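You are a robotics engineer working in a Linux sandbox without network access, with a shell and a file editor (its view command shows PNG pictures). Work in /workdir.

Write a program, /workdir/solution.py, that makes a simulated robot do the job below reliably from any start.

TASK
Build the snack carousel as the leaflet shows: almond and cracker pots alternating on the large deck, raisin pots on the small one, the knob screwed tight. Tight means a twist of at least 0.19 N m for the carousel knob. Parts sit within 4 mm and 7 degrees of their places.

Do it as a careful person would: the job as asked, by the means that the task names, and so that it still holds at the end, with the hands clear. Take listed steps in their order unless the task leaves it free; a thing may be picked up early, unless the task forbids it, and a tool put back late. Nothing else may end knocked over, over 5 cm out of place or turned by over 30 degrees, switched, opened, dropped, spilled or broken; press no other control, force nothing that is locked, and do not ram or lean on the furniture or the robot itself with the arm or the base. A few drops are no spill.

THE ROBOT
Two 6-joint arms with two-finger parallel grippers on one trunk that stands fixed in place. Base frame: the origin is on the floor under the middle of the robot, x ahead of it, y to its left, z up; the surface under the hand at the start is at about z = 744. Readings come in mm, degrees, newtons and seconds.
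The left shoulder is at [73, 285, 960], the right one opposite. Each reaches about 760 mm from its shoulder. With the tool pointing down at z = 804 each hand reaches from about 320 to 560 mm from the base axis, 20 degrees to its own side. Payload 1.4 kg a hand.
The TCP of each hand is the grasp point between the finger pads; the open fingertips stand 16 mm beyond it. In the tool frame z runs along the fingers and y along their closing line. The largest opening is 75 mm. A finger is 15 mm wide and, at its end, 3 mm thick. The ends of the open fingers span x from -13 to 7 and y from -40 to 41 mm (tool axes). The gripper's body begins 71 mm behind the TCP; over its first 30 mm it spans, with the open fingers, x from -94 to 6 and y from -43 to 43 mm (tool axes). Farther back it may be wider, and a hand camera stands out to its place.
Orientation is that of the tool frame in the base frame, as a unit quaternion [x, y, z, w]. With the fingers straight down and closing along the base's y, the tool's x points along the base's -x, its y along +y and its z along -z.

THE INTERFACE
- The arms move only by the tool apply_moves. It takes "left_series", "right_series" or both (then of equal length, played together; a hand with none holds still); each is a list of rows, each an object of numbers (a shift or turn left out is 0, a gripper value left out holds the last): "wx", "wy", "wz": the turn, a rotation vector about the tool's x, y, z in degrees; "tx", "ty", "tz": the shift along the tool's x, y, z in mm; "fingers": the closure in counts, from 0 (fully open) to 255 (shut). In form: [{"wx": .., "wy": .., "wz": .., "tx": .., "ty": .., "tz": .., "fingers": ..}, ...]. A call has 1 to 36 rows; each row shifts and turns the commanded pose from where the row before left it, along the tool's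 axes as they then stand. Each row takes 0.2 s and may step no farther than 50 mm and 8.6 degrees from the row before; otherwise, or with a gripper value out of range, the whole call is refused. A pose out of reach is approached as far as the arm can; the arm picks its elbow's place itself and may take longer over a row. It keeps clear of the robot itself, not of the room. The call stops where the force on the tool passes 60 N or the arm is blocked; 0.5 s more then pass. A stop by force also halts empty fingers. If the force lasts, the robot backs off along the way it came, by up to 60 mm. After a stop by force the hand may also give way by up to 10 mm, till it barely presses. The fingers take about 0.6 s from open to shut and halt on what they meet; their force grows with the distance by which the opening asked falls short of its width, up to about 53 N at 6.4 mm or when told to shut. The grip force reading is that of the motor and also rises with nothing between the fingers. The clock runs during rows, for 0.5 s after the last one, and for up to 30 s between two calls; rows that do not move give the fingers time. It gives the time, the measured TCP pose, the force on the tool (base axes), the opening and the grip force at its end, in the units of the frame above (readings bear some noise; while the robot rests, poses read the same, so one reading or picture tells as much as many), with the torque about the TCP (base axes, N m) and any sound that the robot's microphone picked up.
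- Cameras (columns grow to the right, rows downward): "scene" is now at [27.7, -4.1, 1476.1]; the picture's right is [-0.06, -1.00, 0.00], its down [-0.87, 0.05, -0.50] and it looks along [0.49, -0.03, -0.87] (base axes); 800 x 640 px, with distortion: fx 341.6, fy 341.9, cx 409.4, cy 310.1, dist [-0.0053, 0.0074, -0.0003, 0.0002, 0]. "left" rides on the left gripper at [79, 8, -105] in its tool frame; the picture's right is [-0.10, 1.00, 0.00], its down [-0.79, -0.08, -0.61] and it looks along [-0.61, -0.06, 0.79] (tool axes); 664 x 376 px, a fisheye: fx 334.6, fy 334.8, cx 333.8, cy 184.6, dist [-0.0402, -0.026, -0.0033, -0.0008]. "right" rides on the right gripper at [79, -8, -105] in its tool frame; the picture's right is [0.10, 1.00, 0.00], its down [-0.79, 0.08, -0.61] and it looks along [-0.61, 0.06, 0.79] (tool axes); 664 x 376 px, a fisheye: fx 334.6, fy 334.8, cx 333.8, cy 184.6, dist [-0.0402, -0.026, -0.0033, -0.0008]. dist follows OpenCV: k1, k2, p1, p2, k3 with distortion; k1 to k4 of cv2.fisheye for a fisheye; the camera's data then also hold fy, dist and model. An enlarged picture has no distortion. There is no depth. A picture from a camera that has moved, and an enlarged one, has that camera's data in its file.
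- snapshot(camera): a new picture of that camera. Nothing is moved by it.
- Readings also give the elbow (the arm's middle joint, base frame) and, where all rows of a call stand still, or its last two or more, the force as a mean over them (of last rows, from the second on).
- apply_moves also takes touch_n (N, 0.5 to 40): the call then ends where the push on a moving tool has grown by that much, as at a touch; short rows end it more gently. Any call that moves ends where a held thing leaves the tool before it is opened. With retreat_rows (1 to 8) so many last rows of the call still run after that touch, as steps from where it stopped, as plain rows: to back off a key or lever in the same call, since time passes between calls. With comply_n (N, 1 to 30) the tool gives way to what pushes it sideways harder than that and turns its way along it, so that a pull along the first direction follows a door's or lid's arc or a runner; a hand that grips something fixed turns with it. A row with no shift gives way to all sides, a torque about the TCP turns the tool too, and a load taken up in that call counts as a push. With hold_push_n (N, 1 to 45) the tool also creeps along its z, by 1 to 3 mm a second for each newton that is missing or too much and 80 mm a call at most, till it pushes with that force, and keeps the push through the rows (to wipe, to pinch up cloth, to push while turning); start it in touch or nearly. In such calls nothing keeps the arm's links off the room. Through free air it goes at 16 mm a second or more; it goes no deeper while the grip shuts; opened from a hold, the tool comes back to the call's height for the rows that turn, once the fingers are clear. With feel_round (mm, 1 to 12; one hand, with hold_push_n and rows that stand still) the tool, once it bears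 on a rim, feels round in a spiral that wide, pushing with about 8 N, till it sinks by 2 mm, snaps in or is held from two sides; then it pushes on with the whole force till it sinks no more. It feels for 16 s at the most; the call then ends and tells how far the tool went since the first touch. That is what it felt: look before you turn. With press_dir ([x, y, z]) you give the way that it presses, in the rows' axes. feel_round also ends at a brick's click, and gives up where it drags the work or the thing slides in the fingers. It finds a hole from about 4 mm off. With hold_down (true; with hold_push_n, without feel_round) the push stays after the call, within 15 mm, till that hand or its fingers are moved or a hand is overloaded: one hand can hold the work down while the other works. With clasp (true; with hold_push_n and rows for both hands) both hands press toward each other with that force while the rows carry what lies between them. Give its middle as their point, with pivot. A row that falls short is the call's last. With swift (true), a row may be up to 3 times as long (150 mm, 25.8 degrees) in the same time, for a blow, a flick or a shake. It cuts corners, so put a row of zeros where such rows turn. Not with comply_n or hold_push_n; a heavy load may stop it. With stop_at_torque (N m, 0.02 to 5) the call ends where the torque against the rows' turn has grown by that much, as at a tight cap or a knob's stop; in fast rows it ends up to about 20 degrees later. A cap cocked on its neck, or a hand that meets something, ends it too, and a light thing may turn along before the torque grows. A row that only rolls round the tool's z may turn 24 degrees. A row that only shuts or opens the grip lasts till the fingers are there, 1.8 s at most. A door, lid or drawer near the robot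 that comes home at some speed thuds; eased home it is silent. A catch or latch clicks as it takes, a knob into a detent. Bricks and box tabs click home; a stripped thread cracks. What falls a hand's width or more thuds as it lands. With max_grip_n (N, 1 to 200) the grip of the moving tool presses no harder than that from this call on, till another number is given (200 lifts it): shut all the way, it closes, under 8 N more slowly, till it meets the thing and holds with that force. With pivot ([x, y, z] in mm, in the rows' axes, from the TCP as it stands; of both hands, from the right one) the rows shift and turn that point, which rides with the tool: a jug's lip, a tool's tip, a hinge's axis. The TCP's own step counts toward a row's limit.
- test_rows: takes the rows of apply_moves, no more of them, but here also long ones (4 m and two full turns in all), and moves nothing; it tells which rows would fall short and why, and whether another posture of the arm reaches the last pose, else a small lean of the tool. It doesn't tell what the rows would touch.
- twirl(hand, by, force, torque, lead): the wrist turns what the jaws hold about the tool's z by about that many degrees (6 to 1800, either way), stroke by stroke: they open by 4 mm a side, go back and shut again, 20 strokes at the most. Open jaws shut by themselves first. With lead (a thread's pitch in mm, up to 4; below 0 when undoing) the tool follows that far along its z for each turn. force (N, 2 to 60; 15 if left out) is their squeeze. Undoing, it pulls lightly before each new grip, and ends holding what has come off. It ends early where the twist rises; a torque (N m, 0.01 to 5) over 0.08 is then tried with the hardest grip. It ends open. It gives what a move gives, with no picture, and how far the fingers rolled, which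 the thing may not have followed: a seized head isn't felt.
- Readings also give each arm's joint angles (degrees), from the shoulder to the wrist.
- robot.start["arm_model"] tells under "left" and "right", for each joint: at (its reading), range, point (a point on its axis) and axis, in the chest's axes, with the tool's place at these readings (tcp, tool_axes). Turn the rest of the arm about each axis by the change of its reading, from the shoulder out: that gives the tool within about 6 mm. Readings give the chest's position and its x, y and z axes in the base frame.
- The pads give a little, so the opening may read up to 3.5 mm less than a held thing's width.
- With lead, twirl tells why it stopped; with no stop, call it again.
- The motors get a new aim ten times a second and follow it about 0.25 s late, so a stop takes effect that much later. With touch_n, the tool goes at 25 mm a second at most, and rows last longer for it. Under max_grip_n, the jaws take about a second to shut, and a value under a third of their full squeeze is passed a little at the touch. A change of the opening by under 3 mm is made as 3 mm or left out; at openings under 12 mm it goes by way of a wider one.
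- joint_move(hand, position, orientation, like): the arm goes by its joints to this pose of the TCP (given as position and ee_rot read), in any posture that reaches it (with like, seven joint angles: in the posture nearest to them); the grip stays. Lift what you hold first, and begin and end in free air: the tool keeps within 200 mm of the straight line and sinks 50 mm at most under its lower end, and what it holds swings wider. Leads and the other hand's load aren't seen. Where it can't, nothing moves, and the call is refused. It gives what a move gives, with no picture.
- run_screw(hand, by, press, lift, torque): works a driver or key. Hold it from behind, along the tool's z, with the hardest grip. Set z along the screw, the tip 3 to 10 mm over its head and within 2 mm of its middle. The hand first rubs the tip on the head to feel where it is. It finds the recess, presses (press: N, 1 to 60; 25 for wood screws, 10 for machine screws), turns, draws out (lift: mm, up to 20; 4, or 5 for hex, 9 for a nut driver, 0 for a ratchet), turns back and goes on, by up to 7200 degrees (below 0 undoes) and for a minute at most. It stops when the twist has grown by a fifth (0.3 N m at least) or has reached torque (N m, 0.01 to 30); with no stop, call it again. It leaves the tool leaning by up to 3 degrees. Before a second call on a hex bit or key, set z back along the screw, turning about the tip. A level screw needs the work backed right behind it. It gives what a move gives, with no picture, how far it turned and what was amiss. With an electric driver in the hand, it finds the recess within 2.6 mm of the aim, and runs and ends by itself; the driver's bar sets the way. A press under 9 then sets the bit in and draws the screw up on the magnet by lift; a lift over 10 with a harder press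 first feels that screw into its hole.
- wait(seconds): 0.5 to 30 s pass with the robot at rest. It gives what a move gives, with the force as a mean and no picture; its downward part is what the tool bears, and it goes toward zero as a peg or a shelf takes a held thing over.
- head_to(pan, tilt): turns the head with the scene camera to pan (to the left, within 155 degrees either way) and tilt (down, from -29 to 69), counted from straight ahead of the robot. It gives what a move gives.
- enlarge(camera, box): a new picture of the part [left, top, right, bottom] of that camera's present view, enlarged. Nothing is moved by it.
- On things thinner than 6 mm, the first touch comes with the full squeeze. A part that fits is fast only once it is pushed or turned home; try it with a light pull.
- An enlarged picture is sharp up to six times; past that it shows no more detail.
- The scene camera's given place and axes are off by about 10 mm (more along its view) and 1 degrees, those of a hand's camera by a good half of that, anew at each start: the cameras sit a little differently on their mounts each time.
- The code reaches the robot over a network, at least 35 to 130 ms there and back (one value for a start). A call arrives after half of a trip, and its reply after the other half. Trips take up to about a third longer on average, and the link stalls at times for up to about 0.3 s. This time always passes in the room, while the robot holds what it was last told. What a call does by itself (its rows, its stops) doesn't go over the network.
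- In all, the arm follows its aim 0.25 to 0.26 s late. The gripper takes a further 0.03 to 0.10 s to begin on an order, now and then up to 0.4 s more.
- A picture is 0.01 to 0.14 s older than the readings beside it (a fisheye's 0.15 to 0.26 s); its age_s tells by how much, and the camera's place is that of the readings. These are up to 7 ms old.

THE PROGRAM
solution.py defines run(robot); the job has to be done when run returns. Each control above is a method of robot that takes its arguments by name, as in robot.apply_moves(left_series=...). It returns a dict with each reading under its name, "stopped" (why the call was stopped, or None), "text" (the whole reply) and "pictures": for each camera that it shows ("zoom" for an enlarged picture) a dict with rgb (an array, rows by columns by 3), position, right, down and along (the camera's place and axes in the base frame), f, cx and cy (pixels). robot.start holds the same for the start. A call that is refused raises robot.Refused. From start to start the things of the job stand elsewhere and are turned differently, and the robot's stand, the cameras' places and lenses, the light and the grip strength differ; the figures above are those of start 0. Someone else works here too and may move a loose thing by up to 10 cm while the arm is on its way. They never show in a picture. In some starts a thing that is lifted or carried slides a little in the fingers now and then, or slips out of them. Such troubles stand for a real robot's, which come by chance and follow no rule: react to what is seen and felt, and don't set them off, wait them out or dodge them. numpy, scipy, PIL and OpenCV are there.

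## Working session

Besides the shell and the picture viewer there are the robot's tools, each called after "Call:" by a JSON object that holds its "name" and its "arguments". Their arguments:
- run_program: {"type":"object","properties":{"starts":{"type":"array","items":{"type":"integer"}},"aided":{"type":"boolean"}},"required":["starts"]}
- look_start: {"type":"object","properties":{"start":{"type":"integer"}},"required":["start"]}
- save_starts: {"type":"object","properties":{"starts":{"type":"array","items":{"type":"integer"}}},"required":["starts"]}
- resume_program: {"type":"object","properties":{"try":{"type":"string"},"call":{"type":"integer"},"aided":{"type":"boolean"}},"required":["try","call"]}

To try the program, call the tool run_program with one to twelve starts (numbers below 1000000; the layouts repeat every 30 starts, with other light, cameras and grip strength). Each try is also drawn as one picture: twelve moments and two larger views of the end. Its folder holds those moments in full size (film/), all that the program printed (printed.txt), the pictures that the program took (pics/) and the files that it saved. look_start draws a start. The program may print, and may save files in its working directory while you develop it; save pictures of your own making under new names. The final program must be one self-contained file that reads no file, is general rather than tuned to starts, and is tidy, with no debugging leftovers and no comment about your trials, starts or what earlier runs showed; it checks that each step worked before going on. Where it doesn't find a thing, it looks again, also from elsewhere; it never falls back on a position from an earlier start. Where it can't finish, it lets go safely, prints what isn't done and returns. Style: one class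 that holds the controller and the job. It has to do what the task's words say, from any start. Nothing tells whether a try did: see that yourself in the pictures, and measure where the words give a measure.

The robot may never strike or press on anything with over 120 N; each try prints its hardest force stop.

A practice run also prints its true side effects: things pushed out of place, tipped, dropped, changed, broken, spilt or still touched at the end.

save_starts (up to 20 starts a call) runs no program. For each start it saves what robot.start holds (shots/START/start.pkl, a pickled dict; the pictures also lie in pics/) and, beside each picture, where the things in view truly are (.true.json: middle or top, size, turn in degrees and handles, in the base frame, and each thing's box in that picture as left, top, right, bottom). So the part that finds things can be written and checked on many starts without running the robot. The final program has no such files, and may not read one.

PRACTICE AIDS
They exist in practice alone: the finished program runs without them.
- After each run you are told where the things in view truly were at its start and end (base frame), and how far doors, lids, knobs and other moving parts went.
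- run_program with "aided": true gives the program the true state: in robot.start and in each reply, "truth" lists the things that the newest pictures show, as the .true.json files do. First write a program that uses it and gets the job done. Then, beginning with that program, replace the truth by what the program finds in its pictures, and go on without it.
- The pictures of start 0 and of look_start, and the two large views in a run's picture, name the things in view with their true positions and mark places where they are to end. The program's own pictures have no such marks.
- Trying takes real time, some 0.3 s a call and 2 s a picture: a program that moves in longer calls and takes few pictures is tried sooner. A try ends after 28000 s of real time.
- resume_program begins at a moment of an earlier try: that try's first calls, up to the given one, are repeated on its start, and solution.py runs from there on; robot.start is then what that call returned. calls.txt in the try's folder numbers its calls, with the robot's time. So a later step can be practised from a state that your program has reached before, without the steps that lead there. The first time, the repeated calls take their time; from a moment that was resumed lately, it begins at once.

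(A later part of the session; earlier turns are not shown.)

```bash
cd /workdir && cat src/e_plan.py
```

```text
# ---------------------------------------------------------------- planning

FAR = 30.0  # A clearance beyond this many mm is of no interest.
AROUND = np.arange(0, 360, 7.5)
# Where a part may be held: height on its axis, the tool's z at that point, and a cost.
POT_HOLDS = [(53, 2, 0), (54, 8, 0.5), (42, 4, 0.4), (42, 10, 0.9), (30, 8, 1), (14, 8, 1.5)]
HOLDS = {
    "almond pot": POT_HOLDS,
    "cracker pot": POT_HOLDS,
    "raisin pot": [(39, 2, 0), (40, 8, 0.5), (30, 4, 0.4), (30, 10, 0.9), (20, 8, 1), (10, 8, 1.5)],
    "bearing": [(6, 8, 0), (6, 10.5, 0), (6, 12.5, 0.6), (8.3, 12.5, 1.2)],
    "collar": [(4.7, 9, 0), (4.7, 11.8, 0), (4.7, 13.3, 0.6), (7.3, 13.3, 1.2)],
    "short spacer": [(9, 7.5, 0), (9, 10, 0.3), (9, 12.5, 1)],
    "long spacer": [(27, 4, 0), (29, 8, 0.3), (31, 11, 1), (20, 8, 0.7)],
    "knob": [(27, 3, 0), (27, 8, 0.4), (27, 11, 1)],
    "large deck": [(26, 3, 0), (28, 8, 0.7)],
    "small deck": [(24, 4, 0), (25, 8, 0.7)],
}


class Room:
    """What an arm has to keep clear of: parts, furniture and the balls that fill the other arm."""

    BODY = (frame(pos=[60, 0, 875]), np.array([100, 420, 20])), (frame(pos=[-20, 0, 1200]), np.array([50, 55, 350]))

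    def __init__(self, parts, furniture, boxes=(), balls=None):
        self.parts, self.balls, self.boxes = parts, balls, [*self.BODY, *furniture.boxes, *boxes]
        self.floors, self.pegs = [furniture.table, furniture.board], furniture.pegs

    def clearance(self, arm, joints, balls):
        """For each set of joint angles, the gap between the nearest thing and the arm with these balls on its tool."""
        return np.concatenate([self.gaps(*arm_balls(arm, some, balls)) for some in np.array_split(joints, 1 + len(joints) // 200)])

    def gaps(self, middles, radii):
        """For each set of balls, the gap to the nearest thing. Fingertips may come close to table and board."""
        points, sizes = middles.reshape(-1, 3), np.tile(radii, len(middles))
        gaps, low = np.full(len(points), FAR), points[:, 2] - sizes < TABLE + FAR
        ground = np.min([box_distance(floor, points[low]) for floor in self.floors], 0) - sizes[low]
        gaps[low] = np.min([ground + 4 * np.clip(ground * 5, -1, 1) * (sizes[low] < 3),
                            *(box_distance(peg, points[low]) - sizes[low] for peg in self.pegs)], 0)
        for box in self.boxes:
            gaps = np.minimum(gaps, box_distance(box, points) - sizes)
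        if self.balls:
            gaps = np.minimum(gaps, (cdist(points, self.balls[0]) - self.balls[1] - 45).min(1) - sizes)
        lengths = np.sum(points ** 2, 1)
        for part in self.parts:
            reach = np.hypot(part.radius, part.height / 2) + sizes + FAR
            near = np.flatnonzero(lengths - 2 * points @ part.middle + part.middle @ part.middle < reach ** 2)
            gaps[near] = np.minimum(gaps[near], part.distance(points[near]) - sizes[near])
        return (gaps - np.clip(sizes / 4 - 1, 0, 3)).reshape(middles.shape[:2]).min(1)


def box_distance(box, points):
    outside = np.abs(carry(inverse(box[0]), points)) - box[1]
    return norm(np.maximum(outside, 0)) + np.minimum(outside.max(-1), 0)


def load_balls(held):
    """Balls along the rims and flanks of a held part."""
    return np.pad(np.vstack(list(held.rims())), ((0, 0), (0, 1)), constant_values=3)


def grip_on(part, lean, height, depth):
    """The tool's pose in the part's frame."""
    rot = spin([0, 1, 0], 180 + lean)
    return frame(rot, height * part.scale * UP - rot @ [depth / 4 - 3, 0, depth])


def grips_for(part):
    """Grips that lean off the part's axis by any angle, and their costs."""
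    choices = list(itertools.product(range(-175, 181, 5), HOLDS[part.kind]))
    return (np.array([grip_on(part, lean, *hold[:2]) for lean, hold in choices]),
            np.array([hold[2] + min(abs(lean), 60) / 40 for lean, hold in choices]))


def tools_around(part, grips):
    """Tool poses for each grip at each angle round the part's axis."""
    return (part.pose @ frame(spin(UP, AROUND)) @ grips[:, None]).reshape(-1, 4, 4)


def way_out(tools):
    """The direction along which open fingers come to a part and leave it: between upward and their own length."""
    closing = tools[..., :3, 1]
    return unit(2 * (UP - closing[..., 2:] * closing) - tools[..., :3, 2])


def strain(arm, room, balls, *stages):
    """The cost of having the tool at each of these poses in every stage; infinite where it cannot be there."""
    cost, alive = np.zeros((2, len(stages[0]))), np.arange(len(stages[0]))
    for tools in stages:
        joints, leeway = arm.solve(tools[alive])
        fit = leeway > 0
        fit[fit] = room.clearance(arm, joints[fit], balls[::-9]) > 0
        alive, joints, leeway = alive[fit], joints[fit], leeway[fit]
        clearance = room.clearance(arm, joints, balls)
        cost[:, alive] = np.maximum(cost[:, alive], [3 / (leeway + 1.5), 8 / (np.maximum(clearance, 0) + 0.7)])
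        alive = alive[clearance > 0]
    total = np.full(len(stages[0]), np.inf)
    total[alive] = cost[:, alive].sum(0)
    return total


def opening_for(part, gap):
    return min(part.girth + 2 * gap, 75.0)


def taking_costs(arm, room, part, grips):
    tools = tools_around(part, grips)
    stages = [shifted(tools, distance * way_out(tools)) for distance in (0, 10, 22, 40)]
    return strain(arm, room, hand_balls(arm, opening_for(part, 6)), *stages).reshape(len(grips), -1)


def setting_costs(arm, room, goal, grips, entry):
    """Costs of lowering a part by `entry` mm to its goal, and how far above the goal the hand has to let go."""
    tools, balls = tools_around(goal, grips), hand_balls(arm, opening_for(goal, 5))
    cost = strain(arm, room, balls, shifted(tools, (entry + 20) * UP), shifted(tools, entry * UP))
    best, short = np.full(len(tools), np.inf), np.zeros(len(tools))
    for height in np.linspace(entry, 0, 2 + int(entry / 8))[1:]:
        alive = np.isfinite(cost)
        cost[alive] = np.maximum(cost[alive], strain(arm, room, balls, shifted(tools[alive], height * UP)))
        if height < max(1, entry - 40):
            better = cost + height / 12 < best
            best[better], short[better] = cost[better] + height / 12, height
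    return best.reshape(len(grips), -1), short.reshape(len(grips), -1)


def longest_stroke(arm, room, knob, grips):
    """The grip that turns the knob farthest in one stroke, placed where the stroke begins, and its degrees."""
    tools = tools_around(knob, grips)
    balls = hand_balls(arm, opening_for(knob, 10)) + [0, 0, 0, 4]
    free = strain(arm, room, balls, shifted(tools, 3 * UP), shifted(tools, -8 * UP)).reshape(len(grips), -1) < 3
    runs = np.cumprod([np.roll(free, i, 1) for i in range(21)], 0).sum(0)
    i, j = np.unravel_index(np.argmax(runs - 3 * grips[:, 2, 2, None] * free), runs.shape)
    return frame(spin(UP, AROUND[j])) @ grips[i], (runs[i, j] - 1) * AROUND[1]


class Planner:
    """Finds the cheapest way to get a part to a seat, or else out of the way, with stops to grip it anew."""

    REGRIP = 5

    def __init__(self, arms, room, stops, seat=None, entry=0):
        self.room, self.stops, self.seat = room, stops, seat
        self.grips, self.grip_costs = grips_for(seat or stops[0])
        # For each arm and grip: where to carry the part, and the cost from there on.
        self.targets = {arm: np.full(len(self.grips), seat) for arm in arms}
        self.onward = {arm: setting_costs(arm, room, seat, self.grips, entry)[0].min(1) if seat
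                       else np.full(len(self.grips), np.inf) for arm in arms}

    @cached_property
    def stop_costs(self):
        return [{arm: taking_costs(arm, self.room, stop, self.grips).min(1) for arm in self.onward} for stop in self.stops]

    def allow_another_stop(self):
        leaving = [min(np.min(costs[arm] + self.grip_costs + onward) for arm, onward in self.onward.items())
                   if self.seat else 0 for costs in self.stop_costs]
        for stop, costs, cost in zip(self.stops, self.stop_costs, leaving):
            for arm, onward in self.onward.items():
                total = costs[arm] + cost + self.REGRIP * (1 + stop.tilt / 90)
                self.targets[arm][total < onward] = stop
                np.minimum(onward, total, out=onward)

    def best(self, parts):
        """The arm, the part, the grip on it and where to carry it; None if there is no way."""
        ways = [(arm, part, shape, taking_costs(arm, self.room, shape, self.grips) + self.grip_costs[:, None]
                 + norm(part.middle - (self.seat or part).middle) / 400)
                for arm in self.onward for part in parts
                for shape in ([part, part.flipped] if part.kind in WASHERS and part.tilt > 45 else [part])]
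        for stops in range(5):
            arm, part, shape, taking = min(ways, key=lambda way: np.min(way[3] + self.onward[way[0]][:, None]))
            total = taking + self.onward[arm][:, None]
            if total.min() < 10 * (stops + 1):
                i, j = np.unravel_index(total.argmin(), total.shape)
                print(' plan', arm.side, part.kind, part.middle.round(), 'tilt %.0f lean %d hold %d cost %.1f take %.1f stops %d' % (shape.tilt, i // len(HOLDS[part.kind]) * 5 - 175, i % len(HOLDS[part.kind]), total[i, j], taking[i, j], stops), 'seat' if self.targets[arm][i] is self.seat else (self.targets[arm][i].middle.round(), self.targets[arm][i].axis))  #D
                part.pose = shape.pose
                return arm, part, frame(spin(UP, AROUND[j])) @ self.grips[i], self.targets[arm][i]
            self.allow_another_stop()
        return None


def outlooks(arm, room, view, points, count, leans, random):
    """Joint angles, unlike one another, at which a hand's camera with this view shows all the points best."""
    turns = random.uniform([-170, leans[0], -30], [170, leans[1], 30], (6000, 3)).T
    rots = spin(UP, turns[0]) @ spin([0, 1, 0], 180 - turns[1]) @ spin([1, 0, 0], turns[2])
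    sights = arm.mount[:3, 3] + random.uniform(200, 420, (len(rots), 1)) * unit([-0.4, 0, 1])
    tools = frame(rots, random.choice(points, len(rots)) - np.einsum("nij,nj->ni", rots, sights))
    tools = tools[strain(arm, room, hand_balls(arm, 75) + [0, 0, 0, 25], tools) < 1.5]
    joints, cameras = arm.solve(tools)[0], tools @ arm.mount
    detail = np.array([view.shows(points, 15, camera) * (300 * sights[:, 2] / norm(sights) ** 2) ** 2
                       for camera in cameras for sights in [camera[:3, 3] - points]])
    seen, novelty, chosen = np.zeros(len(points)), np.ones(len(tools)), []
    for _ in range(min(count, len(tools))):
        best = np.argmax((1 - np.exp(-detail)) @ np.exp(-seen) * novelty)
        seen += detail[best]
        novelty = np.minimum(novelty, np.sqrt(norm((joints - joints[best]) / [50, 60, 80, 70, 70, 90])))
        chosen.append(joints[best])
    return sorted(chosen, key=lambda angles: angles[5])


def vantages(arm, room, part, closing, count):
    """Joint angles at which a hand's camera sees, from one or two sides, a part that the other hand holds along this line."""
    bearings, leans, extras = np.mgrid[-120:121:8, 6:63:8, 0:181:30].reshape(3, -1)
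    rots = spin(UP, bearings) @ spin([0, 1, 0], 180 - leans)
    sights = arm.mount[:3, 3] + (200 + part.radius + extras)[:, None] * unit([-0.55, 0, 1])
    tools = frame(rots, part.middle - np.einsum("nij,nj->ni", rots, sights))
    costs = (strain(arm, room, hand_balls(arm, 75) + [0, 0, 0, 15], tools) + extras / 100 + abs(leans - 34) / 30
             + 2 * (rots[..., 1] @ closing) ** 2)
    tools, bearings, costs = (values[costs.argsort()[:400]] for values in (tools, bearings, costs))
    joints, apart = arm.solve(tools)[0], np.clip(arm.kinematics.sign * (bearings - bearings[:, None]), 0, 50)
    for _ in range(4):
        totals = costs if count == 1 else costs[:, None] + costs - apart / 16
        if np.isinf(totals.min()):
            break
        chosen = joints[list(np.unravel_index(totals.argmin(), totals.shape))]
        cut_off = [goal for goal in chosen if route(arm, room, hand_balls(arm, 75) + [0, 0, 0, 10], goal) is None]
        if not cut_off:
            return chosen
        costs[cdist(joints, cut_off).min(1) < 40] = np.inf
    return []


def low_way(arm, room, balls, ends):
    """Joint angles that carry a part as low over the table, and as far from its edge, as is practical."""
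    tools = arm.chain(ends)[0]
    start, end = (tools @ arm.held.pose)[:, :3, 3]
    count = 3 + int(max(norm((end - start)[:2]) / 16, np.abs(ends[1] - ends[0]).max() / 8))
    tools = arm.chain(np.linspace(*ends, count))[0]
    heights, sides = np.arange(TABLE + 18, max(start[2], end[2], TABLE + 110) + 50, 14), np.arange(-4, 5) * 24
    places = (np.linspace(start, end, count)[:, None, None] * [1, 1, 0] + heights[:, None] * UP
              + sides[:, None, None] * unit(np.cross(UP, end - start)))

    def solve(stations, points):
        rots = tools[stations, :3, :3]
        return arm.solve(frame(rots, points - rots @ arm.held.pose[:3, 3]).reshape(-1, 4, 4))

    joints, leeway = solve(np.arange(count)[:, None, None], places)
    clearance, points = np.full(len(joints), -10.0), places.reshape(-1, 3)
    clearance[leeway > -1] = room.clearance(arm, joints[leeway > -1], balls[::-2])
    from_edge = -box_distance(room.floors[0], points * [1, 1, 0] + (TABLE - 120) * UP)
    costs = (4 + (points[:, 2] - TABLE) / 30 - from_edge / 40 + np.maximum(18 - clearance, 0) ** 2).reshape(places.shape[:3])
    moves = np.mgrid[-1:2, -1:2, -1:2].T.transpose(2, 1, 0, 3)
    cell, goal = (np.array([i, 4, np.abs(heights - point[2]).argmin()]) for i, point in ((0, start), (count - 1, end)))
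    to_go = np.full(costs.shape, 1e9)
    for _ in range(sum(costs.shape) * 2):
        to_go = ndimage.grey_erosion(to_go, structure=-3 * norm(moves), mode="constant", cval=1e9) + costs
        to_go[tuple(goal)] = 0
    cells, to_go = [cell], np.pad(to_go, 1, constant_values=1e9)
    while (cell != goal).any():
        cell = min(cell + moves.reshape(-1, 3), key=lambda near: to_go[tuple(near + 1)] + 3 * norm(near - cells[-1]))
        cells.append(cell)
    cells = np.array(cells).T
    path = np.vstack([ends[0], solve(cells[0], places[tuple(cells)])[0][1:-1], ends[1]])
    return (path[:-2] + 2 * path[1:-1] + path[2:]) / 4


def route(arm, room, balls, goal):
    """Joint angles along a short, clear way from where the arm is to the goal; None if there is none."""
    ends = np.stack([arm.joints, goal])
    tools = arm.chain(ends)[0]
    end_gaps = room.clearance(arm, ends, balls)
    low, high = arm.kinematics.limits.T + arm.errors[6:12]

    def via(poses):
        return np.clip(arm.solve(poses)[0], low + 3, high - 3)

    inward = unit((arm.kinematics.base - tools[:, :3, 3]) * [1, 1, 0])
    dodges = np.array(list(itertools.product(itertools.product((0, 30, 70, 120, 180), (0, 60, 130)), repeat=2)))
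    detours = [via(shifted(tools, dodge[:, :1] * UP + dodge[:, 1:] * inward)) for dodge in dodges[norm(dodges).sum(1).argsort()]]
    random = np.random.default_rng(0)
    for first, last in [via(shifted(tools, random.normal([-20, 0, 80], 45, (2, 3)))) for _ in range(60)]:
        detours.append([first, (first + last) / 2 + random.normal([0, -15, 0, 0, 0, 0], 10).clip(-20, 20), last])
    choices = [(low_way(arm, room, balls, ends), 10)] if arm.held else []
    choices += [(detour, 22) for detour in detours]
    best, best_slack = None, -np.inf
    for detour, gap in choices:
        corners = [ends[0], *np.clip(detour, low + 2, high - 2), ends[1]]
        path = np.vstack([np.linspace(a, b, 2 + int(norm((b - a) * [1, 1, 0.8, 0.5, 0.4, 0.25]))) for a, b in zip(corners, corners[1:])])
        gone = np.r_[0, np.cumsum(norm(np.diff(arm.chain(path)[0][:, :3, 3], axis=0)))]
        wanted = np.minimum(np.minimum(end_gaps[0] + 0.15 * gone, end_gaps[1] + 0.15 * (gone[-1] - gone)) - 3, gap)
        slack = np.min(room.clearance(arm, path, balls) - wanted)
        if slack > best_slack:
            best, best_slack = path, slack
        if slack > 0:
            break
    if arm.held and gap > 10 or best_slack < 0: print('   route gap', gap, 'slack %.1f' % best_slack, end_gaps)  #D
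    return best if best_slack > -8 else None


def paced(poses, step, step_degrees):
    """Poses picked along a path, a row apart, starting and ending gently."""
    turns = norm(turn_of(np.swapaxes(poses[:-1, :3, :3], 1, 2) @ poses[1:, :3, :3]))
    gone = np.r_[0, np.cumsum(np.maximum(norm(np.diff(poses[:, :3, 3], axis=0)) / step, turns / step_degrees) + 1e-9)]
    count = int(np.ceil(gone[-1] + min(1.7, gone[-1])))
    pace = np.minimum(np.minimum(np.arange(count) + 1, count - np.arange(count)) * 0.4, 1)
    marks = np.interp(np.cumsum(pace) / pace.sum() * gone[-1], gone, np.arange(len(gone)))
    return [blend(poses[i], poses[i + 1], mark - i) for mark in marks for i in [min(int(mark), len(poses) - 2)]]
```

```bash
cd /workdir && cat src/d_estimate.py src/b_shapes.py; cat mk.py off.py src/x_rec.py
```

```text
# ---------------------------------------------------------------- estimate


class Head:
    """The scene camera's true pose."""

    SPREAD = np.array([15, 15, 25, 1.2, 1.2, 1.2])

    def __init__(self, pose):
        self.pose = pose

    def adjust(self, change):
        self.pose = nudge(self.pose[:3, 3], change) @ self.pose

    def camera(self, view):
        return self.pose, np.eye(6)


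class Estimate:
    """One Kalman filter over the parts' size (percent), the cameras, the arms' errors and the parts' poses."""

    # No picture tells a part's shift, turn and size better than this, for the shapes are not exact.
    SHAPE_NOISE = np.diag(np.array([0.12, 0.12, 0.12, 0.15, 0.15, 0.15, 0.25]) ** 2)

    def __init__(self, scale):
        self.scale = scale
        self.owners, self.covariance = [], np.zeros((0, 0))
        self.enter(self, [4])

    def slots(self, thing):
        return [i for i, owner in enumerate(self.owners) if owner is thing]

    def forget(self, thing):
        keep = [i for i, owner in enumerate(self.owners) if owner is not thing]
        self.owners, self.covariance = [self.owners[i] for i in keep], self.covariance[np.ix_(keep, keep)]

    def enter(self, thing, spread):
        self.forget(thing)
        self.owners += [thing] * len(spread)
        self.covariance = np.pad(self.covariance, (0, len(spread)))
        self.loosen(thing, spread)

    def loosen(self, thing, spread):
        """Allows that a thing has changed by about so much."""
        self.covariance[self.slots(thing), self.slots(thing)] += np.square(spread)

    def loosen_together(self, parts, shift, turn):
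        """Allows that these parts have slid as one, and turned about the first one's axis, by about so much."""
        slots = sum((self.slots(part) for part in parts), [])
        turning = np.concatenate([np.r_[np.radians(np.cross(UP, part.middle - parts[0].middle)), UP] for part in parts])
        modes = np.vstack([shift * np.tile(np.eye(2, 6), len(parts)), turn * turning])
        self.covariance[np.ix_(slots, slots)] += modes.T @ modes

    def enter_held(self, part, view, modes):
        """Takes in a part that rides with the view's camera, but for these shifts and turns."""
        self.enter(part, np.zeros(6))
        slots, spread = self.slots(part), np.eye(len(self.owners))
        spread[slots] -= self.link(view, part)[:6]
        self.covariance = spread @ self.covariance @ spread.T
        self.covariance[np.ix_(slots, slots)] += modes.T @ modes

    def adjust(self, change):
        growth = np.exp(change[0] / 100)
        self.scale *= growth
        for part in {owner for owner in self.owners if isinstance(owner, Part)}:
            part.pose, part.scale = shifted(part.pose, (part.pose[2, 3] - TABLE) * (growth - 1) * UP), self.scale

    def apply(self, change, view):
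        for thing in dict.fromkeys(self.owners):
            thing.adjust(change[self.slots(thing)])
        view.pose, view.slopes = view.carrier.camera(view)

    def link(self, view, part):
        """How the part seems to shift, turn and grow in the view as the filter's values change."""
        link = np.zeros((7, len(self.owners)))
        link[:6, self.slots(part)] = np.eye(6)
        link[[2, 6], self.slots(self)] = (part.middle[2] - TABLE) / 100, 1
        link[:6, self.slots(view.carrier)] = -view.slopes
        link[:3, self.slots(view.carrier)] -= np.radians(np.cross(view.slopes[3:].T, part.middle - view.eye)).T
        return link

    def best_guess(self, view, parts, hiding):
        """Of many changes that the filter finds likely, the one that puts the outlines on edges best."""
        found = [(part, Edges.of(view, part, 0, hiding, 7)) for part in parts]
        flows = []
        for part, edges in found:
            link, lever = self.link(view, part), edges.points - part.middle
            moves = link[:3].T + np.radians(np.cross(link[3:6].T, lever[:, None])) + link[6:].T * lever[:, None] / 100
            flows.append(moves @ edges.flow)
        sure = np.flatnonzero(np.concatenate([edges.trust for _, edges in found]) > 0.45)
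        sure = sure[::len(sure) // 300 + 1]
        if len(sure) < 20:
            return np.zeros(len(self.owners))
        pixels = np.vstack([edges.pixels for _, edges in found])[sure]
        wanted = doubled(np.vstack([edges.normals for _, edges in found])[sure])
        variances, axes = np.linalg.eigh(self.covariance)
        root = axes * np.sqrt(np.maximum(variances, 0))
        mixes, sizes, modes = np.linalg.svd(root.T @ np.hstack(np.concatenate(flows)[sure]), full_matrices=False)
        modes, swings = (sizes[:8, None] * modes[:8]).reshape(8, -1, 2), sizes[:8] / np.sqrt(len(sure)) + 1e-6
        random = np.random.default_rng(0)
        guesses = 1.3 * random.normal(size=(int(np.clip(60 * np.prod(np.hypot(1, swings / 2.5)), 200, 30000)), 8))
        for blur in (4, 2.5, 1.5):
            grain = cv2.GaussianBlur(view.grain * (view.blocked == 0)[..., None], (0, 0), blur)
            scores = np.concatenate([np.einsum("gpk,pk->g", sample(grain, pixels + np.tensordot(some, modes, 1)), wanted)
                                     for some in np.array_split(guesses, 10)])
            best = guesses[np.argsort(0.001 * np.sum(guesses ** 2, 1) - scores / len(sure))[:40]]
            guesses = (best + np.minimum(0.5 * blur / swings, 0.6) * random.normal(size=(60, *best.shape))).reshape(-1, 8)
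        return root @ mixes[:, :8] @ best[0]

    def observe(self, view, parts, hiding, reaches=(4, 2, 2), search=False, least=0.45):
        """Corrects the filter by what the view shows of these parts, unless they fit badly. Tells whether it did."""
        change = np.zeros(len(self.owners))
        self.apply(change, view)
        parts = [part for part in parts if Edges.of(view, part, 0, hiding).trust.sum() > 8]
        if not parts:
            return False
        if search:
            change = self.best_guess(view, parts, hiding)
            self.apply(change, view)
        for reach in reaches:
            found = [Edges.of(view, part, reach, hiding) for part in parts]
            sightings = [(edges, edges.slopes(part.middle), self.link(view, part))
                         for part, edges in zip(parts, found) if support([edges]) > 0.6 * least]
            step = 0 * change
            for _ in range(3):
                information, pull = 0 * self.covariance, 0 * change
                for edges, slopes, link in sightings:
                    weight, draw = edges.equations(slopes, link @ step)
                    eased = link.T @ np.linalg.inv(np.eye(7) + weight @ self.SHAPE_NOISE)
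                    information += eased @ weight @ link
                    pull += eased @ draw
                covariance = np.linalg.solve(np.eye(len(change)) + self.covariance @ information, self.covariance)
                step = covariance @ (information @ change + pull) - change
            self.apply(step, view)
            change += step
        if support(found) < least:
            self.apply(-change, view)
            return False
        self.covariance = (covariance + covariance.T) / 2
        return True


# ------------------------------------------------------------------- parts
# Every part is a set of drums (x, y, bottom, top, radius below, radius above, bore), in mm at scale 1.

POTS = ("almond pot", "cracker pot", "raisin pot")
DECKS = ("large deck", "small deck")
WASHERS = ("bearing", "long spacer", "short spacer", "collar")


def ring_of(count, distance, drum):
    angles = 2 * np.pi * np.arange(count) / count
    return [(distance * np.cos(a), distance * np.sin(a), *drum) for a in angles]


LARGE_POT = [(0, 0, 48, 60, 24, 24, 0), (0, 0, 0, 48, 23.2, 23.2, 0)]
DRUMS = {kind: np.array(drums, float) for kind, drums in {
    "almond pot": LARGE_POT,
    "cracker pot": LARGE_POT,
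    "raisin pot": [(0, 0, 34.2, 46, 20, 20, 0), (0, 0, 0, 34.2, 19, 19, 0)],
    "bearing": [(0, 0, 8.4, 12, 23.9, 23.9, 5.3), (0, 0, 0, 3.6, 23.9, 23.9, 5.3), (0, 0, 3.9, 8.1, 22.5, 22.5, 5.3)],
    "long spacer": [(0, 0, 0, 40, 12, 12, 5.3)],
    "short spacer": [(0, 0, 0, 18, 12, 12, 5.3)],
    "collar": [(0, 0, 0, 9.4, 14.3, 14.3, 5.35)],
    "knob": [(0, 0, 19.5, 34, 19, 19, 0), (0, 0, 34, 40, 19, 13, 0), (0, 0, 14, 19.5, 12.5, 19, 0),
             (0, 0, 0, 14, 11, 11, 4.3)],
    "large deck": [(0, 0, 0, 7.4, 101, 101, 5.35), (0, 0, 7.9, 38, 15, 15, 5.35),
                   *ring_of(6, 70, (7.8, 13.8, 28.55, 28.55, 25.45))],
    "small deck": [(0, 0, 0, 7.4, 78, 78, 5.35), (0, 0, 7.9, 34, 15, 15, 5.35),
                   *ring_of(3, 50, (7.8, 13.8, 24.55, 24.55, 21.45))],
    "foot": [(0, 0, 0, 20, 75, 75, 0), (0, 0, 20, 172, 5, 5, 0), (0, 0, 172, 186, 3.8, 3.8, 0)],
}.items()}
MASSES = {"large deck": 0.27, "small deck": 0.16, "almond pot": 0.07, "cracker pot": 0.07, "raisin pot": 0.04,
          "bearing": 0.08, "knob": 0.04}
TOP, BOTTOM, BORE_TOP, BORE_BOTTOM, FLANK = range(5)


class Part:
    """A part at a pose; its origin is the middle of its underside, its z the axis."""

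    def __init__(self, kind, pose, scale):
        self.kind, self.pose, self.scale = kind, pose, scale

    @classmethod
    def around(cls, kind, middle, axis, scale):
        part = cls(kind, frame(aligning(UP, axis), middle), scale)
        return part.at(shifted(part.pose, -part.axis * part.height / 2))

    def at(self, pose):
        return Part(self.kind, pose, self.scale)

    def adjust(self, change):
        self.pose = nudge(self.middle, change) @ self.pose

    @property
    def mass(self):
        return MASSES.get(self.kind, 0.01) * self.scale ** 3

    @property
    def drums(self):
        return DRUMS[self.kind] * self.scale

    @property
    def height(self):
        return self.drums[:, 3].max()

    @property
    def radius(self):
        return self.drums[0, 4]

    @property
    def girth(self):
        """Its width where it is gripped."""
        return 2 * self.drums[int(self.kind in DECKS), 4]

    @property
    def axis(self):
        return self.pose[:3, 2]

    @property
    def middle(self):
        return self.on_axis(self.height / 2)

    @property
    def core(self):
        """The middle of its first drum."""
        return self.on_axis(self.drums[0, 2:4].mean())

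    @property
    def top(self):
        return self.on_axis(self.height)

    @property
    def tilt(self):
        return angle_between(self.axis, UP)

    @property
    def lowest(self):
        """Height of the lowest point."""
        drums, upright = self.drums, self.axis[2]
        return self.pose[2, 3] + (drums[:, 2:4] * upright - drums[:, 4:6] * np.sqrt(max(0, 1 - upright ** 2))).min()

    @property
    def flipped(self):
        return self.at(self.pose @ turn_about(self.height / 2 * UP, spin([1, 0, 0], 180)))

    def on_axis(self, height):
        return self.pose[:3, 3] + height * self.axis

    def rims(self):
        """For each of the main drums, points round its rims and its flank."""
        for x, y, z0, z1, radius, _, _ in self.drums[:2 if self.kind in DECKS else 4]:
            angles = np.linspace(0, 2 * np.pi, int(6 + radius / 2.5), endpoint=False)
            heights = np.linspace(z0, z1, 2 + int((z1 - z0) / 25))
            yield carry(self.pose, [(x + radius * np.cos(a), y + radius * np.sin(a), z) for z in heights for a in angles])

    def distance(self, points):
        """Signed distance of points from the part's surface."""
        local = carry(inverse(self.pose), points)[..., None, :]
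        drums = self.drums
        radial = norm(local[..., :2] - drums[:, :2]) - drums[:, 4:6].mean(1)
        axial = np.maximum(drums[:, 2] - local[..., 2], local[..., 2] - drums[:, 3])
        outside = np.hypot(np.maximum(radial, 0), np.maximum(axial, 0))
        return (outside + np.minimum(np.maximum(radial, axial), 0)).min(-1)

    def hides(self, points, eye, margin=-0.08):
        """Which points (in the part's own frame, as is the eye) lie behind it."""
        x, y, z0, z1, r0, r1, bore = self.drums.T
        way = eye - points
        rise = np.where(np.abs(way[:, 2:]) < 1e-6, 1e-6, way[:, 2:])
        ends = np.stack([(z0 - margin - points[:, 2:]) / rise, (z1 + margin - points[:, 2:]) / rise])
        first, last = np.maximum(ends.min(0), 0), np.minimum(ends.max(0), 1)
        px, py, dx, dy = points[:, :1] - x, points[:, 1:2] - y, way[:, :1], way[:, 1:2]
        nearest = np.clip(-(px * dx + py * dy) / (dx * dx + dy * dy + 1e-9), first, last)
        t = np.stack([first, last, nearest])
        radial = np.hypot(px + t * dx, py + t * dy)
        wall = r0 + (r1 - r0) * (points[:, 2:] + t * rise - z0) / (z1 - z0) + margin
        return ((first < last) & (radial < wall).any(0) & (radial[:2].max(0) > bore - margin)).any(1)

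    def outline(self, eye, spacing):
        """Visible edge points and their tangents in the part's own frame, each with (drum, edge, is a crease)."""
        eye = carry(inverse(self.pose), eye)
        points, tangents, tags = [], [], []
        for index, (x, y, z0, z1, r0, r1, bore) in enumerate(self.drums):
            bearing = np.arctan2(eye[1] - y, eye[0] - x)
            grazing = (r0 + (r1 - r0) * (eye[2] - z0) / (z1 - z0)) / max(np.hypot(eye[0] - x, eye[1] - y), 1e-6)
            for edge, z, r in ((TOP, z1, r1), (BOTTOM, z0, r0), (BORE_TOP, z1, bore), (BORE_BOTTOM, z0, bore)):
                face_seen = eye[2] > z if edge in (TOP, BORE_TOP) else eye[2] < z
                if r == 0 or (edge >= BORE_TOP and not face_seen and bore < z1 - z0):
                    continue
                count = int(np.clip(2 * np.pi * r / spacing, 14, 120))
                a = 2 * np.pi * np.arange(count) / count
                out = np.stack([np.cos(a), np.sin(a), 0 * a], 1)
                wall_seen = np.cos(a - bearing) > grazing
                points.append([x, y, z] + r * out)
                tangents.append(out[:, [1, 0, 2]] * [-1, 1, 0])
                tags.append(np.stack([0 * a + index, 0 * a + edge, (wall_seen != (edge >= BORE_TOP)) == face_seen], 1))
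            if abs(grazing) < 0.97:
                count = max(2, int((z1 - z0) * np.hypot(*unit(eye)[:2]) / spacing))
                for a in bearing + np.arccos(grazing) * np.array([-1, 1]):
                    out = np.array([np.cos(a), np.sin(a), 0])
                    along = (r1 - r0) * out + (z1 - z0) * UP
                    points.append([x, y, z0] + r0 * out + ((np.arange(count) + 0.5) / count)[:, None] * along)
                    tangents.append(np.tile(unit(along), (count, 1)))
                    tags.append(np.tile([index, FLANK, 0], (count, 1)))
        points, tangents, tags = np.vstack(points), np.vstack(tangents), np.vstack(tags).astype(int)
        seen = ~self.hides(points, eye)
        return points[seen], tangents[seen], tags[seen]


# -------------------------------------------------------------------- hand
# In the tool frame, with y counted outward from a finger's inner face.

FINGER_OUTLINE = np.array([(-47.6, 2.1, -32.2), (-17.1, 0, 1.35), (-4.2, -0.07, 15.38), (5.93, 0, 15.5),
                           (6.57, 2.6, 15.92), (6.45, 7.06, -8.6), (6.8, 7.6, -12.32), (6.8, 21.76, -46.22)])
# Rows of balls that fill a finger: z, radius, first x, last x, count.
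FINGER_ROWS = [(14.5, 1.5, -3.5, 4.5, 3), (9, 2, -8, 4, 3), (2, 2.6, -14, 3.5, 4), (-7, 3.6, -21, 2.5, 4),
               (-18, 5.3, -31, 0.7, 4), (-31, 8, -41, -2, 4), (-46, 11, -56, -5, 4), (-67, 12.5, -78, -6, 5)]
FINGER_BALLS = np.array([(x, r, z, r) for z, r, first, last, count in FINGER_ROWS
                         for x in np.linspace(first, last, count)])
BODY_BALLS = np.array([*((x, y, -82, 11) for x in (-83, -63, -44, -24, -5) for y in (-32, -16, 0, 16, 32)),
                       (-44, 0, -118, 36), (-78, 0, -105, 18), *((x, 0, -120, 7) for x in range(0, 71, 12)),
                       (88, 0, -119, 17)], float)
# Balls along the links: where they lie, counted in links from the shoulder to the wrist's motor, and their radii.
LINK_SHARES = np.maximum(1 - np.abs(np.r_[0.5, 0.75, 1:2:7j, 2.5, 3, 3.6, 4][:, None] - np.arange(5)), 0)
LINK_RADII = np.array([40, 45, 60, 55, 50, 45, 42, 42, 47, 44, 42, 38, 41])


def hand_balls(arm, opening):
    """Balls (x, y, z, radius) that fill the hand and its camera."""
    finger = FINGER_BALLS + [0, opening / 2, 0, 0]
    body = BODY_BALLS.copy()
    body[:, 1] += arm.mount[1, 3] * np.clip(body[:, 0] / arm.mount[0, 3], 0, 1)
    return np.vstack([finger, finger * [1, -1, 1, 1], body])


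def arm_balls(arm, joints, balls):
    """Middles and radii of balls that fill the arm, led by the given ones that ride on the tool."""
    poses, places = arm.chain(joints)
    return np.concatenate([carry(poses, balls[:, :3]), LINK_SHARES @ places], 1), np.r_[balls[:, 3], LINK_RADII]


def finger_edges(opening):
    """Points along both fingers' outlines, as the hand's camera sees them, and their tangents."""
    points, tangents = [], []
    for a, b in zip(FINGER_OUTLINE, FINGER_OUTLINE[1:]):
        count = max(2, int(norm(b - a) / 3))
        points += [a + (b - a) * (i + 0.5) / count + [0, opening / 2, 0] for i in range(count)]
        tangents += [unit(b - a)] * count
    points, tangents = np.array(points), np.array(tangents)
    return np.vstack([points, points * [1, -1, 1]]), np.vstack([tangents, tangents * [-1, 1, -1]])


"""mk.py [extra files] | mk.py resume RUN CALL [extra] | mk.py final"""
import sys,glob,pickle,base64,zlib,numpy as np
a=sys.argv[1:]; src=''.join(open(f).read() for f in sorted(glob.glob('src/[a-w]_*.py')))
if a[:1]==['final']:
    src=''.join(l for l in src.splitlines(True) if not l.rstrip().endswith('#D'))+'def run(robot):\n    CarouselBuilder(robot).build()\n'
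else:
    src+=open('src/x_rec.py').read()
    if a[:1]==['resume']:
        run,call=a[1],int(a[2]); a=a[3:]; st=pickle.load(open(run+'/log.pkl','rb'))[0][2]
        for c,p in st['pictures'].items(): p['rgb']=np.zeros((640,800,3) if c=='scene' else (376,664,3),np.uint8)
        src+='import base64,zlib\nRESUME=pickle.loads(zlib.decompress(base64.b64decode(%r)))\n'%base64.b64encode(zlib.compress(pickle.dumps(dict(start=st,state=pickle.load(open(run+'/state.pkl','rb'))['states'][call]))))
    src+=''.join(open(f).read() for f in a)
compile(src,'solution.py','exec'); open('solution.py','w').write(src)
"""offline helper: x=state(run,call)"""
from data import *; load()
import time
exec(open('src/x_rec.py').read())
def state(run,call=None):
    run='runs/'+run; L=pickle.load(open(run+'/log.pkl','rb')); st=dict(L[0][2]); st['pictures']={c:pic(run+f'/pics/000_{c}.png') for c in('left','right','scene')}
    class R: start=st
    x=CarouselBuilder(R); S=pickle.load(open(run+'/state.pkl','rb'))['states']; restore(x,S[min(S) if call is None else call]); return x
import pickle, time, traceback
np.set_printoptions(precision=1,suppress=True,linewidth=170)
class Rec:
    def __init__(s,robot):
        s.r=robot; s.start=robot.start; s.Refused=robot.Refused; s.log=[('start',{},s.strip(robot.start))]; s.misses=[]; s.t=0; s.states={}; s.views={}
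    def strip(s,r):
        o=dict(r); o['pictures']={c:{k:v for k,v in p.items() if k!='rgb'} for c,p in r.get('pictures',{}).items()}; return o
    def __getattr__(s,n):
        def f(**k):
            r=getattr(s.r,n)(**k); s.log.append((n,k,s.strip(r))); s.t=r.get('t',s.t)
            for l in r['text'].split('\n'):
                if l and not r.get('pictures') and not l.startswith(('t:','left_','right_','left joints','right joints','chest','head','scene','zoom','Picture','picture','truth','stops so far')): print('   !! call',len(s.log)-1,l[:90],r.get('left_position'),r.get('right_position'),s.t)
            return r
        return f
    def held(s,x,views,part,arm,seen):
        h=part.at(inverse(arm.tool)@part.pose); t=''
        for view,ok in zip(views,seen):
            view.pose=view.carrier.camera(view)[0]; e=Edges.of(view,part,3,x.scene.parts); t+=' %d%s%.2f/%.1f'%(view.n,'-+'[ok],support([e]),e.share_in_view)
            s.views[view.n]=(view.pose,[(p.kind,p.pose.copy(),p.scale) for p in x.scene.parts+[part]],np.packbits(view.blocked))
        print('   hold'+t,h.middle-arm.held.middle,difference(h.pose,arm.held.pose)[3:])
    def keep(s,x):
        S=x.scene; things=[S.estimate,S.head,*x.arms,*S.parts]; P=lambda p:p and (p.kind,p.pose.copy(),p.scale)
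        s.states[len(s.log)-1]=copy.deepcopy(dict(arms=[{**{k:v for k,v in vars(a).items() if k!='kinematics'},'held':P(a.held)} for a in x.arms],head=S.head.pose,scale=S.scale,cov=S.estimate.covariance,
            owners=[things.index(o) for o in S.estimate.owners],furniture={k:v for k,v in vars(S.furniture).items() if k!='view'},**{k:[P(p) for p in getattr(S,k)] for k in('loose','stack','pots')}))
    def save(s): pickle.dump(s.log,open('log.pkl','wb')); pickle.dump(dict(states=s.states,misses=s.misses,views=s.views),open('state.pkl','wb'))
def restore(x,d):
    S=x.scene=Scene.__new__(Scene); S.head=Head(d['head']); S.estimate=Estimate(d['scale']); S.furniture=Furniture.__new__(Furniture); vars(S.furniture).update(d['furniture']); S.last_seen={}
    for k in('loose','stack','pots'): setattr(S,k,[Part(*p) for p in d[k]])
    for a,v in zip(x.arms,d['arms']): vars(a).update(v); a.held=v['held'] and Part(*v['held'])
    S.foot=S.stack[0]; things=[S.estimate,S.head,*x.arms,*S.parts]; S.estimate.owners=[things[i] for i in d['owners']]; S.estimate.covariance=d['cov']
def spy(rec):
    obs=Scene.observe
    def observe(S,view,H=(),**k):
        a=view.carrier; H=list(H)
        if not isinstance(a,Arm) or not rec.states: return obs(S,view,H,**k)
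        near=min(S.parts,key=lambda p:p.distance(a.tool[:3,3])); b=near.top-a.tool[:3,3]; ok=obs(S,view,H,**k)
        E=[(p,Edges.of(view,p,3,S.parts+H)) for p in S.parts]; low=min([(support([e]),p.kind) for p,e in E if e.share_in_view>.7 and e.trust.sum()>15],default=(1,''))
        print('   see',view.n,'-+'[ok],near.kind,'%.2f/%.2f'%(support([dict(E)[near]]),dict(E)[near].share_in_view),near.top-a.tool[:3,3]-b,'low %.2f %s'%low if low[0]<.6 else '')
        rec.views[view.n]=(view.pose,[(p.kind,p.pose.copy(),p.scale) for p in S.parts+H],np.packbits(view.blocked)); return ok
    Scene.observe=observe
RESUME=None
def run(robot):
    robot=Rec(robot); spy(robot); t=time.time()
    if RESUME: robot.start=RESUME['start']
    x=CarouselBuilder(robot)
    if RESUME:
        restore(x,RESUME['state']); x.survey=lambda*a:0
    try: x.build()
    except Exception: print(traceback.format_exc())
    if x.scene: robot.keep(x)
    robot.save(); print(' '*2400); print('END t',robot.t,'real %.0f cpu %.0f'%(time.time()-t,time.process_time()))
```

```bash
cd /workdir && for s in 60 66 76; do echo == $s; grep -A200 "STEP None" runs/021_start$s/printed.txt | grep -v "^   see\|^   knob" | cut -c1-200 | tail -22; done
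```

```text
== 60
   stroke gap 8.6 turned 142 [-0.9  2.8 -4.9  0.9  0.2  0.2] [ 6. 14.  5.] [-1.9  0.2  3.3]
   stroke gap 8.1 turned 142 [-1.7  0.7 -1.1  0.3  0.3  0.1] [ 4. -2.  1.] [-3.9  1.8  5.5]
   stroke gap 7.5 turned 142 [-1.4  2.1 -3.2  0.7  0.4  0.4] [4. 5. 2.] [-1.5  1.4  4.4]
   stroke gap 7.3 turned 142 [-1.6  0.9  0.9  0.2  0.2  0.1] [-12. -20.   8.] [-4.1  2.5  4.5]
   stroke gap 6.7 turned 142 [-1.8  0.3 -2.   0.7  0.2  0.3] [ 4. -4.  5.] [-0.9  0.6  3.6]
   stroke gap 6.1 turned 142 [-1.9  0.4 -3.1  0.5  0.4  0.1] [ 3. -5.  3.] [-1.7  1.3  2.3]
   stroke gap 5.8 turned 142 [-1.2  2.3 -4.1  0.7  0.6  0. ] [ -1. -15.   2.] [ 2.  -1.5  8. ]
   stroke gap 5.2 turned 142 [-1.9  2.6 -5.5  1.1  0.9 -0. ] [-11. -37.   6.] [-6.3  2.2  2.7]
   stroke gap 4.7 turned 142 [ -3.    2.5 -11.5   1.7   1.2   0.2] [ -8. -20.   6.] [-4.7  2.4 16.8]
   stroke gap 4.3 turned 142 [ -2.3   1.8 -11.5   1.2   1.3  -0. ] [-12. -22.   6.] [-4.1  1.2 17.6]
   stroke gap 3.9 turned 142 [-2.5  3.  -9.2  1.6  1.3 -0. ] [-20. -32.   2.] [-3.6  2.3 17.8]
   stroke gap 3.3 turned 142 [ -3.3   3.1 -14.6   1.9   1.7  -0.2] [ -5. -17.   7.] [-2.7  0.1 16.4]
   stroke gap 3.3 turned 142 [ -2.5   2.  -11.8   1.4   1.1   0. ] [  2. -13.   7.] [-1.3 -0.6 19.1]
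   !! call 723 stopped in row 36 (left hand): the torque grew by the amount asked; the commanded pose is  [459.4, 19.3, 926.3] [212.0, -341.8, 1159.8] 1421.8
      wrench [34. 33. 31. 31. 33. 33. 33. 30.] [ -3.7   3.9 -19.6   2.6   2.9   1.6]
   stroke gap 2.6 turned 149 [ -3.7   3.9 -19.6   2.6   2.9   1.6] [-14. -22.  30.] [-3.7 -0.2 13.6]
   !! call 740 stopped in row 4 (left hand): the torque grew by the amount asked; the commanded pose is n [455.7, 19.1, 936.3] [212.0, -341.7, 1159.7] 1446.1
      wrench [26. 37. 39. 37. 37. 46. 42. 40.] [-0.7  5.4 -7.8  1.2  0.3  2.3]
   stroke gap 2.0 turned 20 [-0.7  5.4 -7.8  1.2  0.3  2.3] [27. -5. 40.] [ 1.2 -2.  19.3]
Not done: check the raisin pot, which is not seen at its place, check the raisin pot, which is not seen at its place, check the raisin pot, which is not seen at its place
                                                                                                                                                                                                        
END t 1465.8 real 2781 cpu 141
== 66
   stroke gap 2.5 turned 20 [ -0.6  -0.4 -14.   -0.2   1.5  -0.2] [ -3. -15.  11.] [ 2.2  1.  16.6]
   !! call 881 stopped in row 3 (left hand): the torque grew by the amount asked; the commanded pose is n [513.7, 52.3, 937.0] [210.0, -341.7, 1164.0] 1521.3
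      wrench [ 27.  12.  29.  10. -10.  13.  17.  18.] [ -1.3  -0.8 -17.8  -0.3   1.8  -0.2]
   stroke gap 2.6 turned 19 [ -1.3  -0.8 -17.8  -0.3   1.8  -0.2] [ 3. -9. 18.] [ 3.4 -1.  16.6]
Trouble (tightening): the knob does not get tight
STEP None 1 call 896 t 1538.2
   strokes left 142.5 54.99999999999998
   !! call 915 stopped in row 4 (left hand): the torque grew by the amount asked; the commanded pose is n [515.8, 53.6, 938.1] [210.0, -341.7, 1164.0] 1566.6
      wrench [24.  5.  0.  9. 17. 12.  9. 15.] [ -0.5  -0.  -15.2  -0.3   1.5   0.4]
   stroke gap 2.6 turned 23 [ -0.5  -0.  -15.2  -0.3   1.5   0.4] [ -7. -15.  15.] [ 3.  -1.2 17.6]
   !! call 934 stopped in row 3 (left hand): the torque grew by the amount asked; the commanded pose is n [516.5, 52.4, 937.9] [210.0, -341.7, 1164.0] 1589.1
      wrench [36. 24.  8.  0. 12. 18.  6. 17.] [ -0.5  -0.2 -14.3  -1.    1.    0.4]
   stroke gap 2.6 turned 21 [ -0.5  -0.2 -14.3  -1.    1.    0.4] [  4. -10.  17.] [ 3.  -1.9 16.8]
   !! call 950 stopped in row 3 (left hand): the torque grew by the amount asked; the commanded pose is n [517.5, 52.5, 939.3] [210.0, -341.9, 1164.0] 1609.3
      wrench [42. 35. -3.  0. 10. 18. 21.  4.] [  0.5   0.1 -13.8  -0.3   0.7   0.7]
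   stroke gap 2.5 turned 19 [  0.5   0.1 -13.8  -0.3   0.7   0.7] [  1. -13.   4.] [ 4.5 -0.4 16.8]
   !! call 971 stopped in row 21 (left hand): the torque grew by the amount asked; the commanded pose is  [511.0, 52.9, 916.0] [210.1, -341.5, 1164.0] 1638.7
      wrench [44. 45. 60. 66.] [-14.4  -2.9 -30.6   1.    5.7   1.8]
   stroke gap 2.5 turned 82 [-14.4  -2.9 -30.6   1.    5.7   1.8] [  4. -13.  66.] [ 1.6 -5.7 14.2]
The carousel is built and its knob is tight.
                                                                                                                                                                                                        
END t 1655.9 real 4280 cpu 111
== 76
STEP None 0 call 562 t 1147.6
   strokes left 142.5 34.999999999999986
   stroke gap 8.5 turned 142 [ 0.2  2.1 -2.3  0.7 -0.5 -0.7] [ -3. -46.   2.] [-8.1  2.3  3. ]
   stroke gap 8.3 turned 142 [-0.7  1.2 -0.4  0.6 -0.5 -0.6] [  4. -37.   3.] [-5.7  0.9  3.4]
   stroke gap 7.7 turned 142 [-1.1  0.5  0.9  0.  -0.4 -0. ] [-5.  4.  2.] [-3.1  1.   5.6]
   stroke gap 7.3 turned 142 [-0.9  0.2 -2.1  0.6 -0.5 -0.7] [-23. -43.   4.] [-6.6  2.4  3.9]
   stroke gap 6.9 turned 142 [-0.5  1.1 -1.8  0.6 -0.6 -0.8] [-52. -94.   4.] [-9.5  3.7  1.8]
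   stroke gap 6.3 turned 142 [-0.7  0.8 -0.6  0.6 -0.5 -0.9] [-13. -17.  -4.] [ 0.8 -1.2  7.1]
   stroke gap 5.9 turned 142 [-1.1  0.7 -0.3  0.6 -0.2 -0.8] [-28. -26.   0.] [-3.9  2.7  3.8]
   stroke gap 5.4 turned 142 [-1.1  0.8 -0.2  0.5 -0.5 -0.6] [-13. -16.   6.] [-2.3 -0.3  5.9]
   stroke gap 4.8 turned 142 [-2.1  2.3 -4.9  1.2  0.2 -0.5] [-14. -21.  -1.] [-2.7  0.2 20.9]
   stroke gap 4.4 turned 142 [-2.9  1.4 -6.2  1.5 -0.  -1.1] [ -6. -35.   0.] [-0.8 -0.9 21.9]
   stroke gap 4.0 turned 142 [-2.5  1.8 -6.4  1.8 -0.2 -1.4] [-24. -53.  -2.] [-4.9  1.5 19.7]
   stroke gap 3.5 turned 142 [-3.4  2.  -6.8  1.9  0.4 -1. ] [-11. -64.   2.] [-4.   0.6 19.4]
   !! call 684 stopped in row 26 (left hand): the torque grew by the amount asked; the commanded pose is  [464.3, 26.6, 943.3] [220.6, -352.4, 1174.5] 1415.9
      wrench [38. 54. 58. 58.] [-0.7  4.5 -5.4  1.9  1.1  3.1]
   stroke gap 3.0 turned 100 [-0.7  4.5 -5.4  1.9  1.1  3.1] [ -3. -42.  58.] [-2.  -0.3 22.4]
Not done: check the raisin pot, which is not seen at its place
                                                                                                                                                                                                        
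END t 1433.6 real 2547 cpu 185
```

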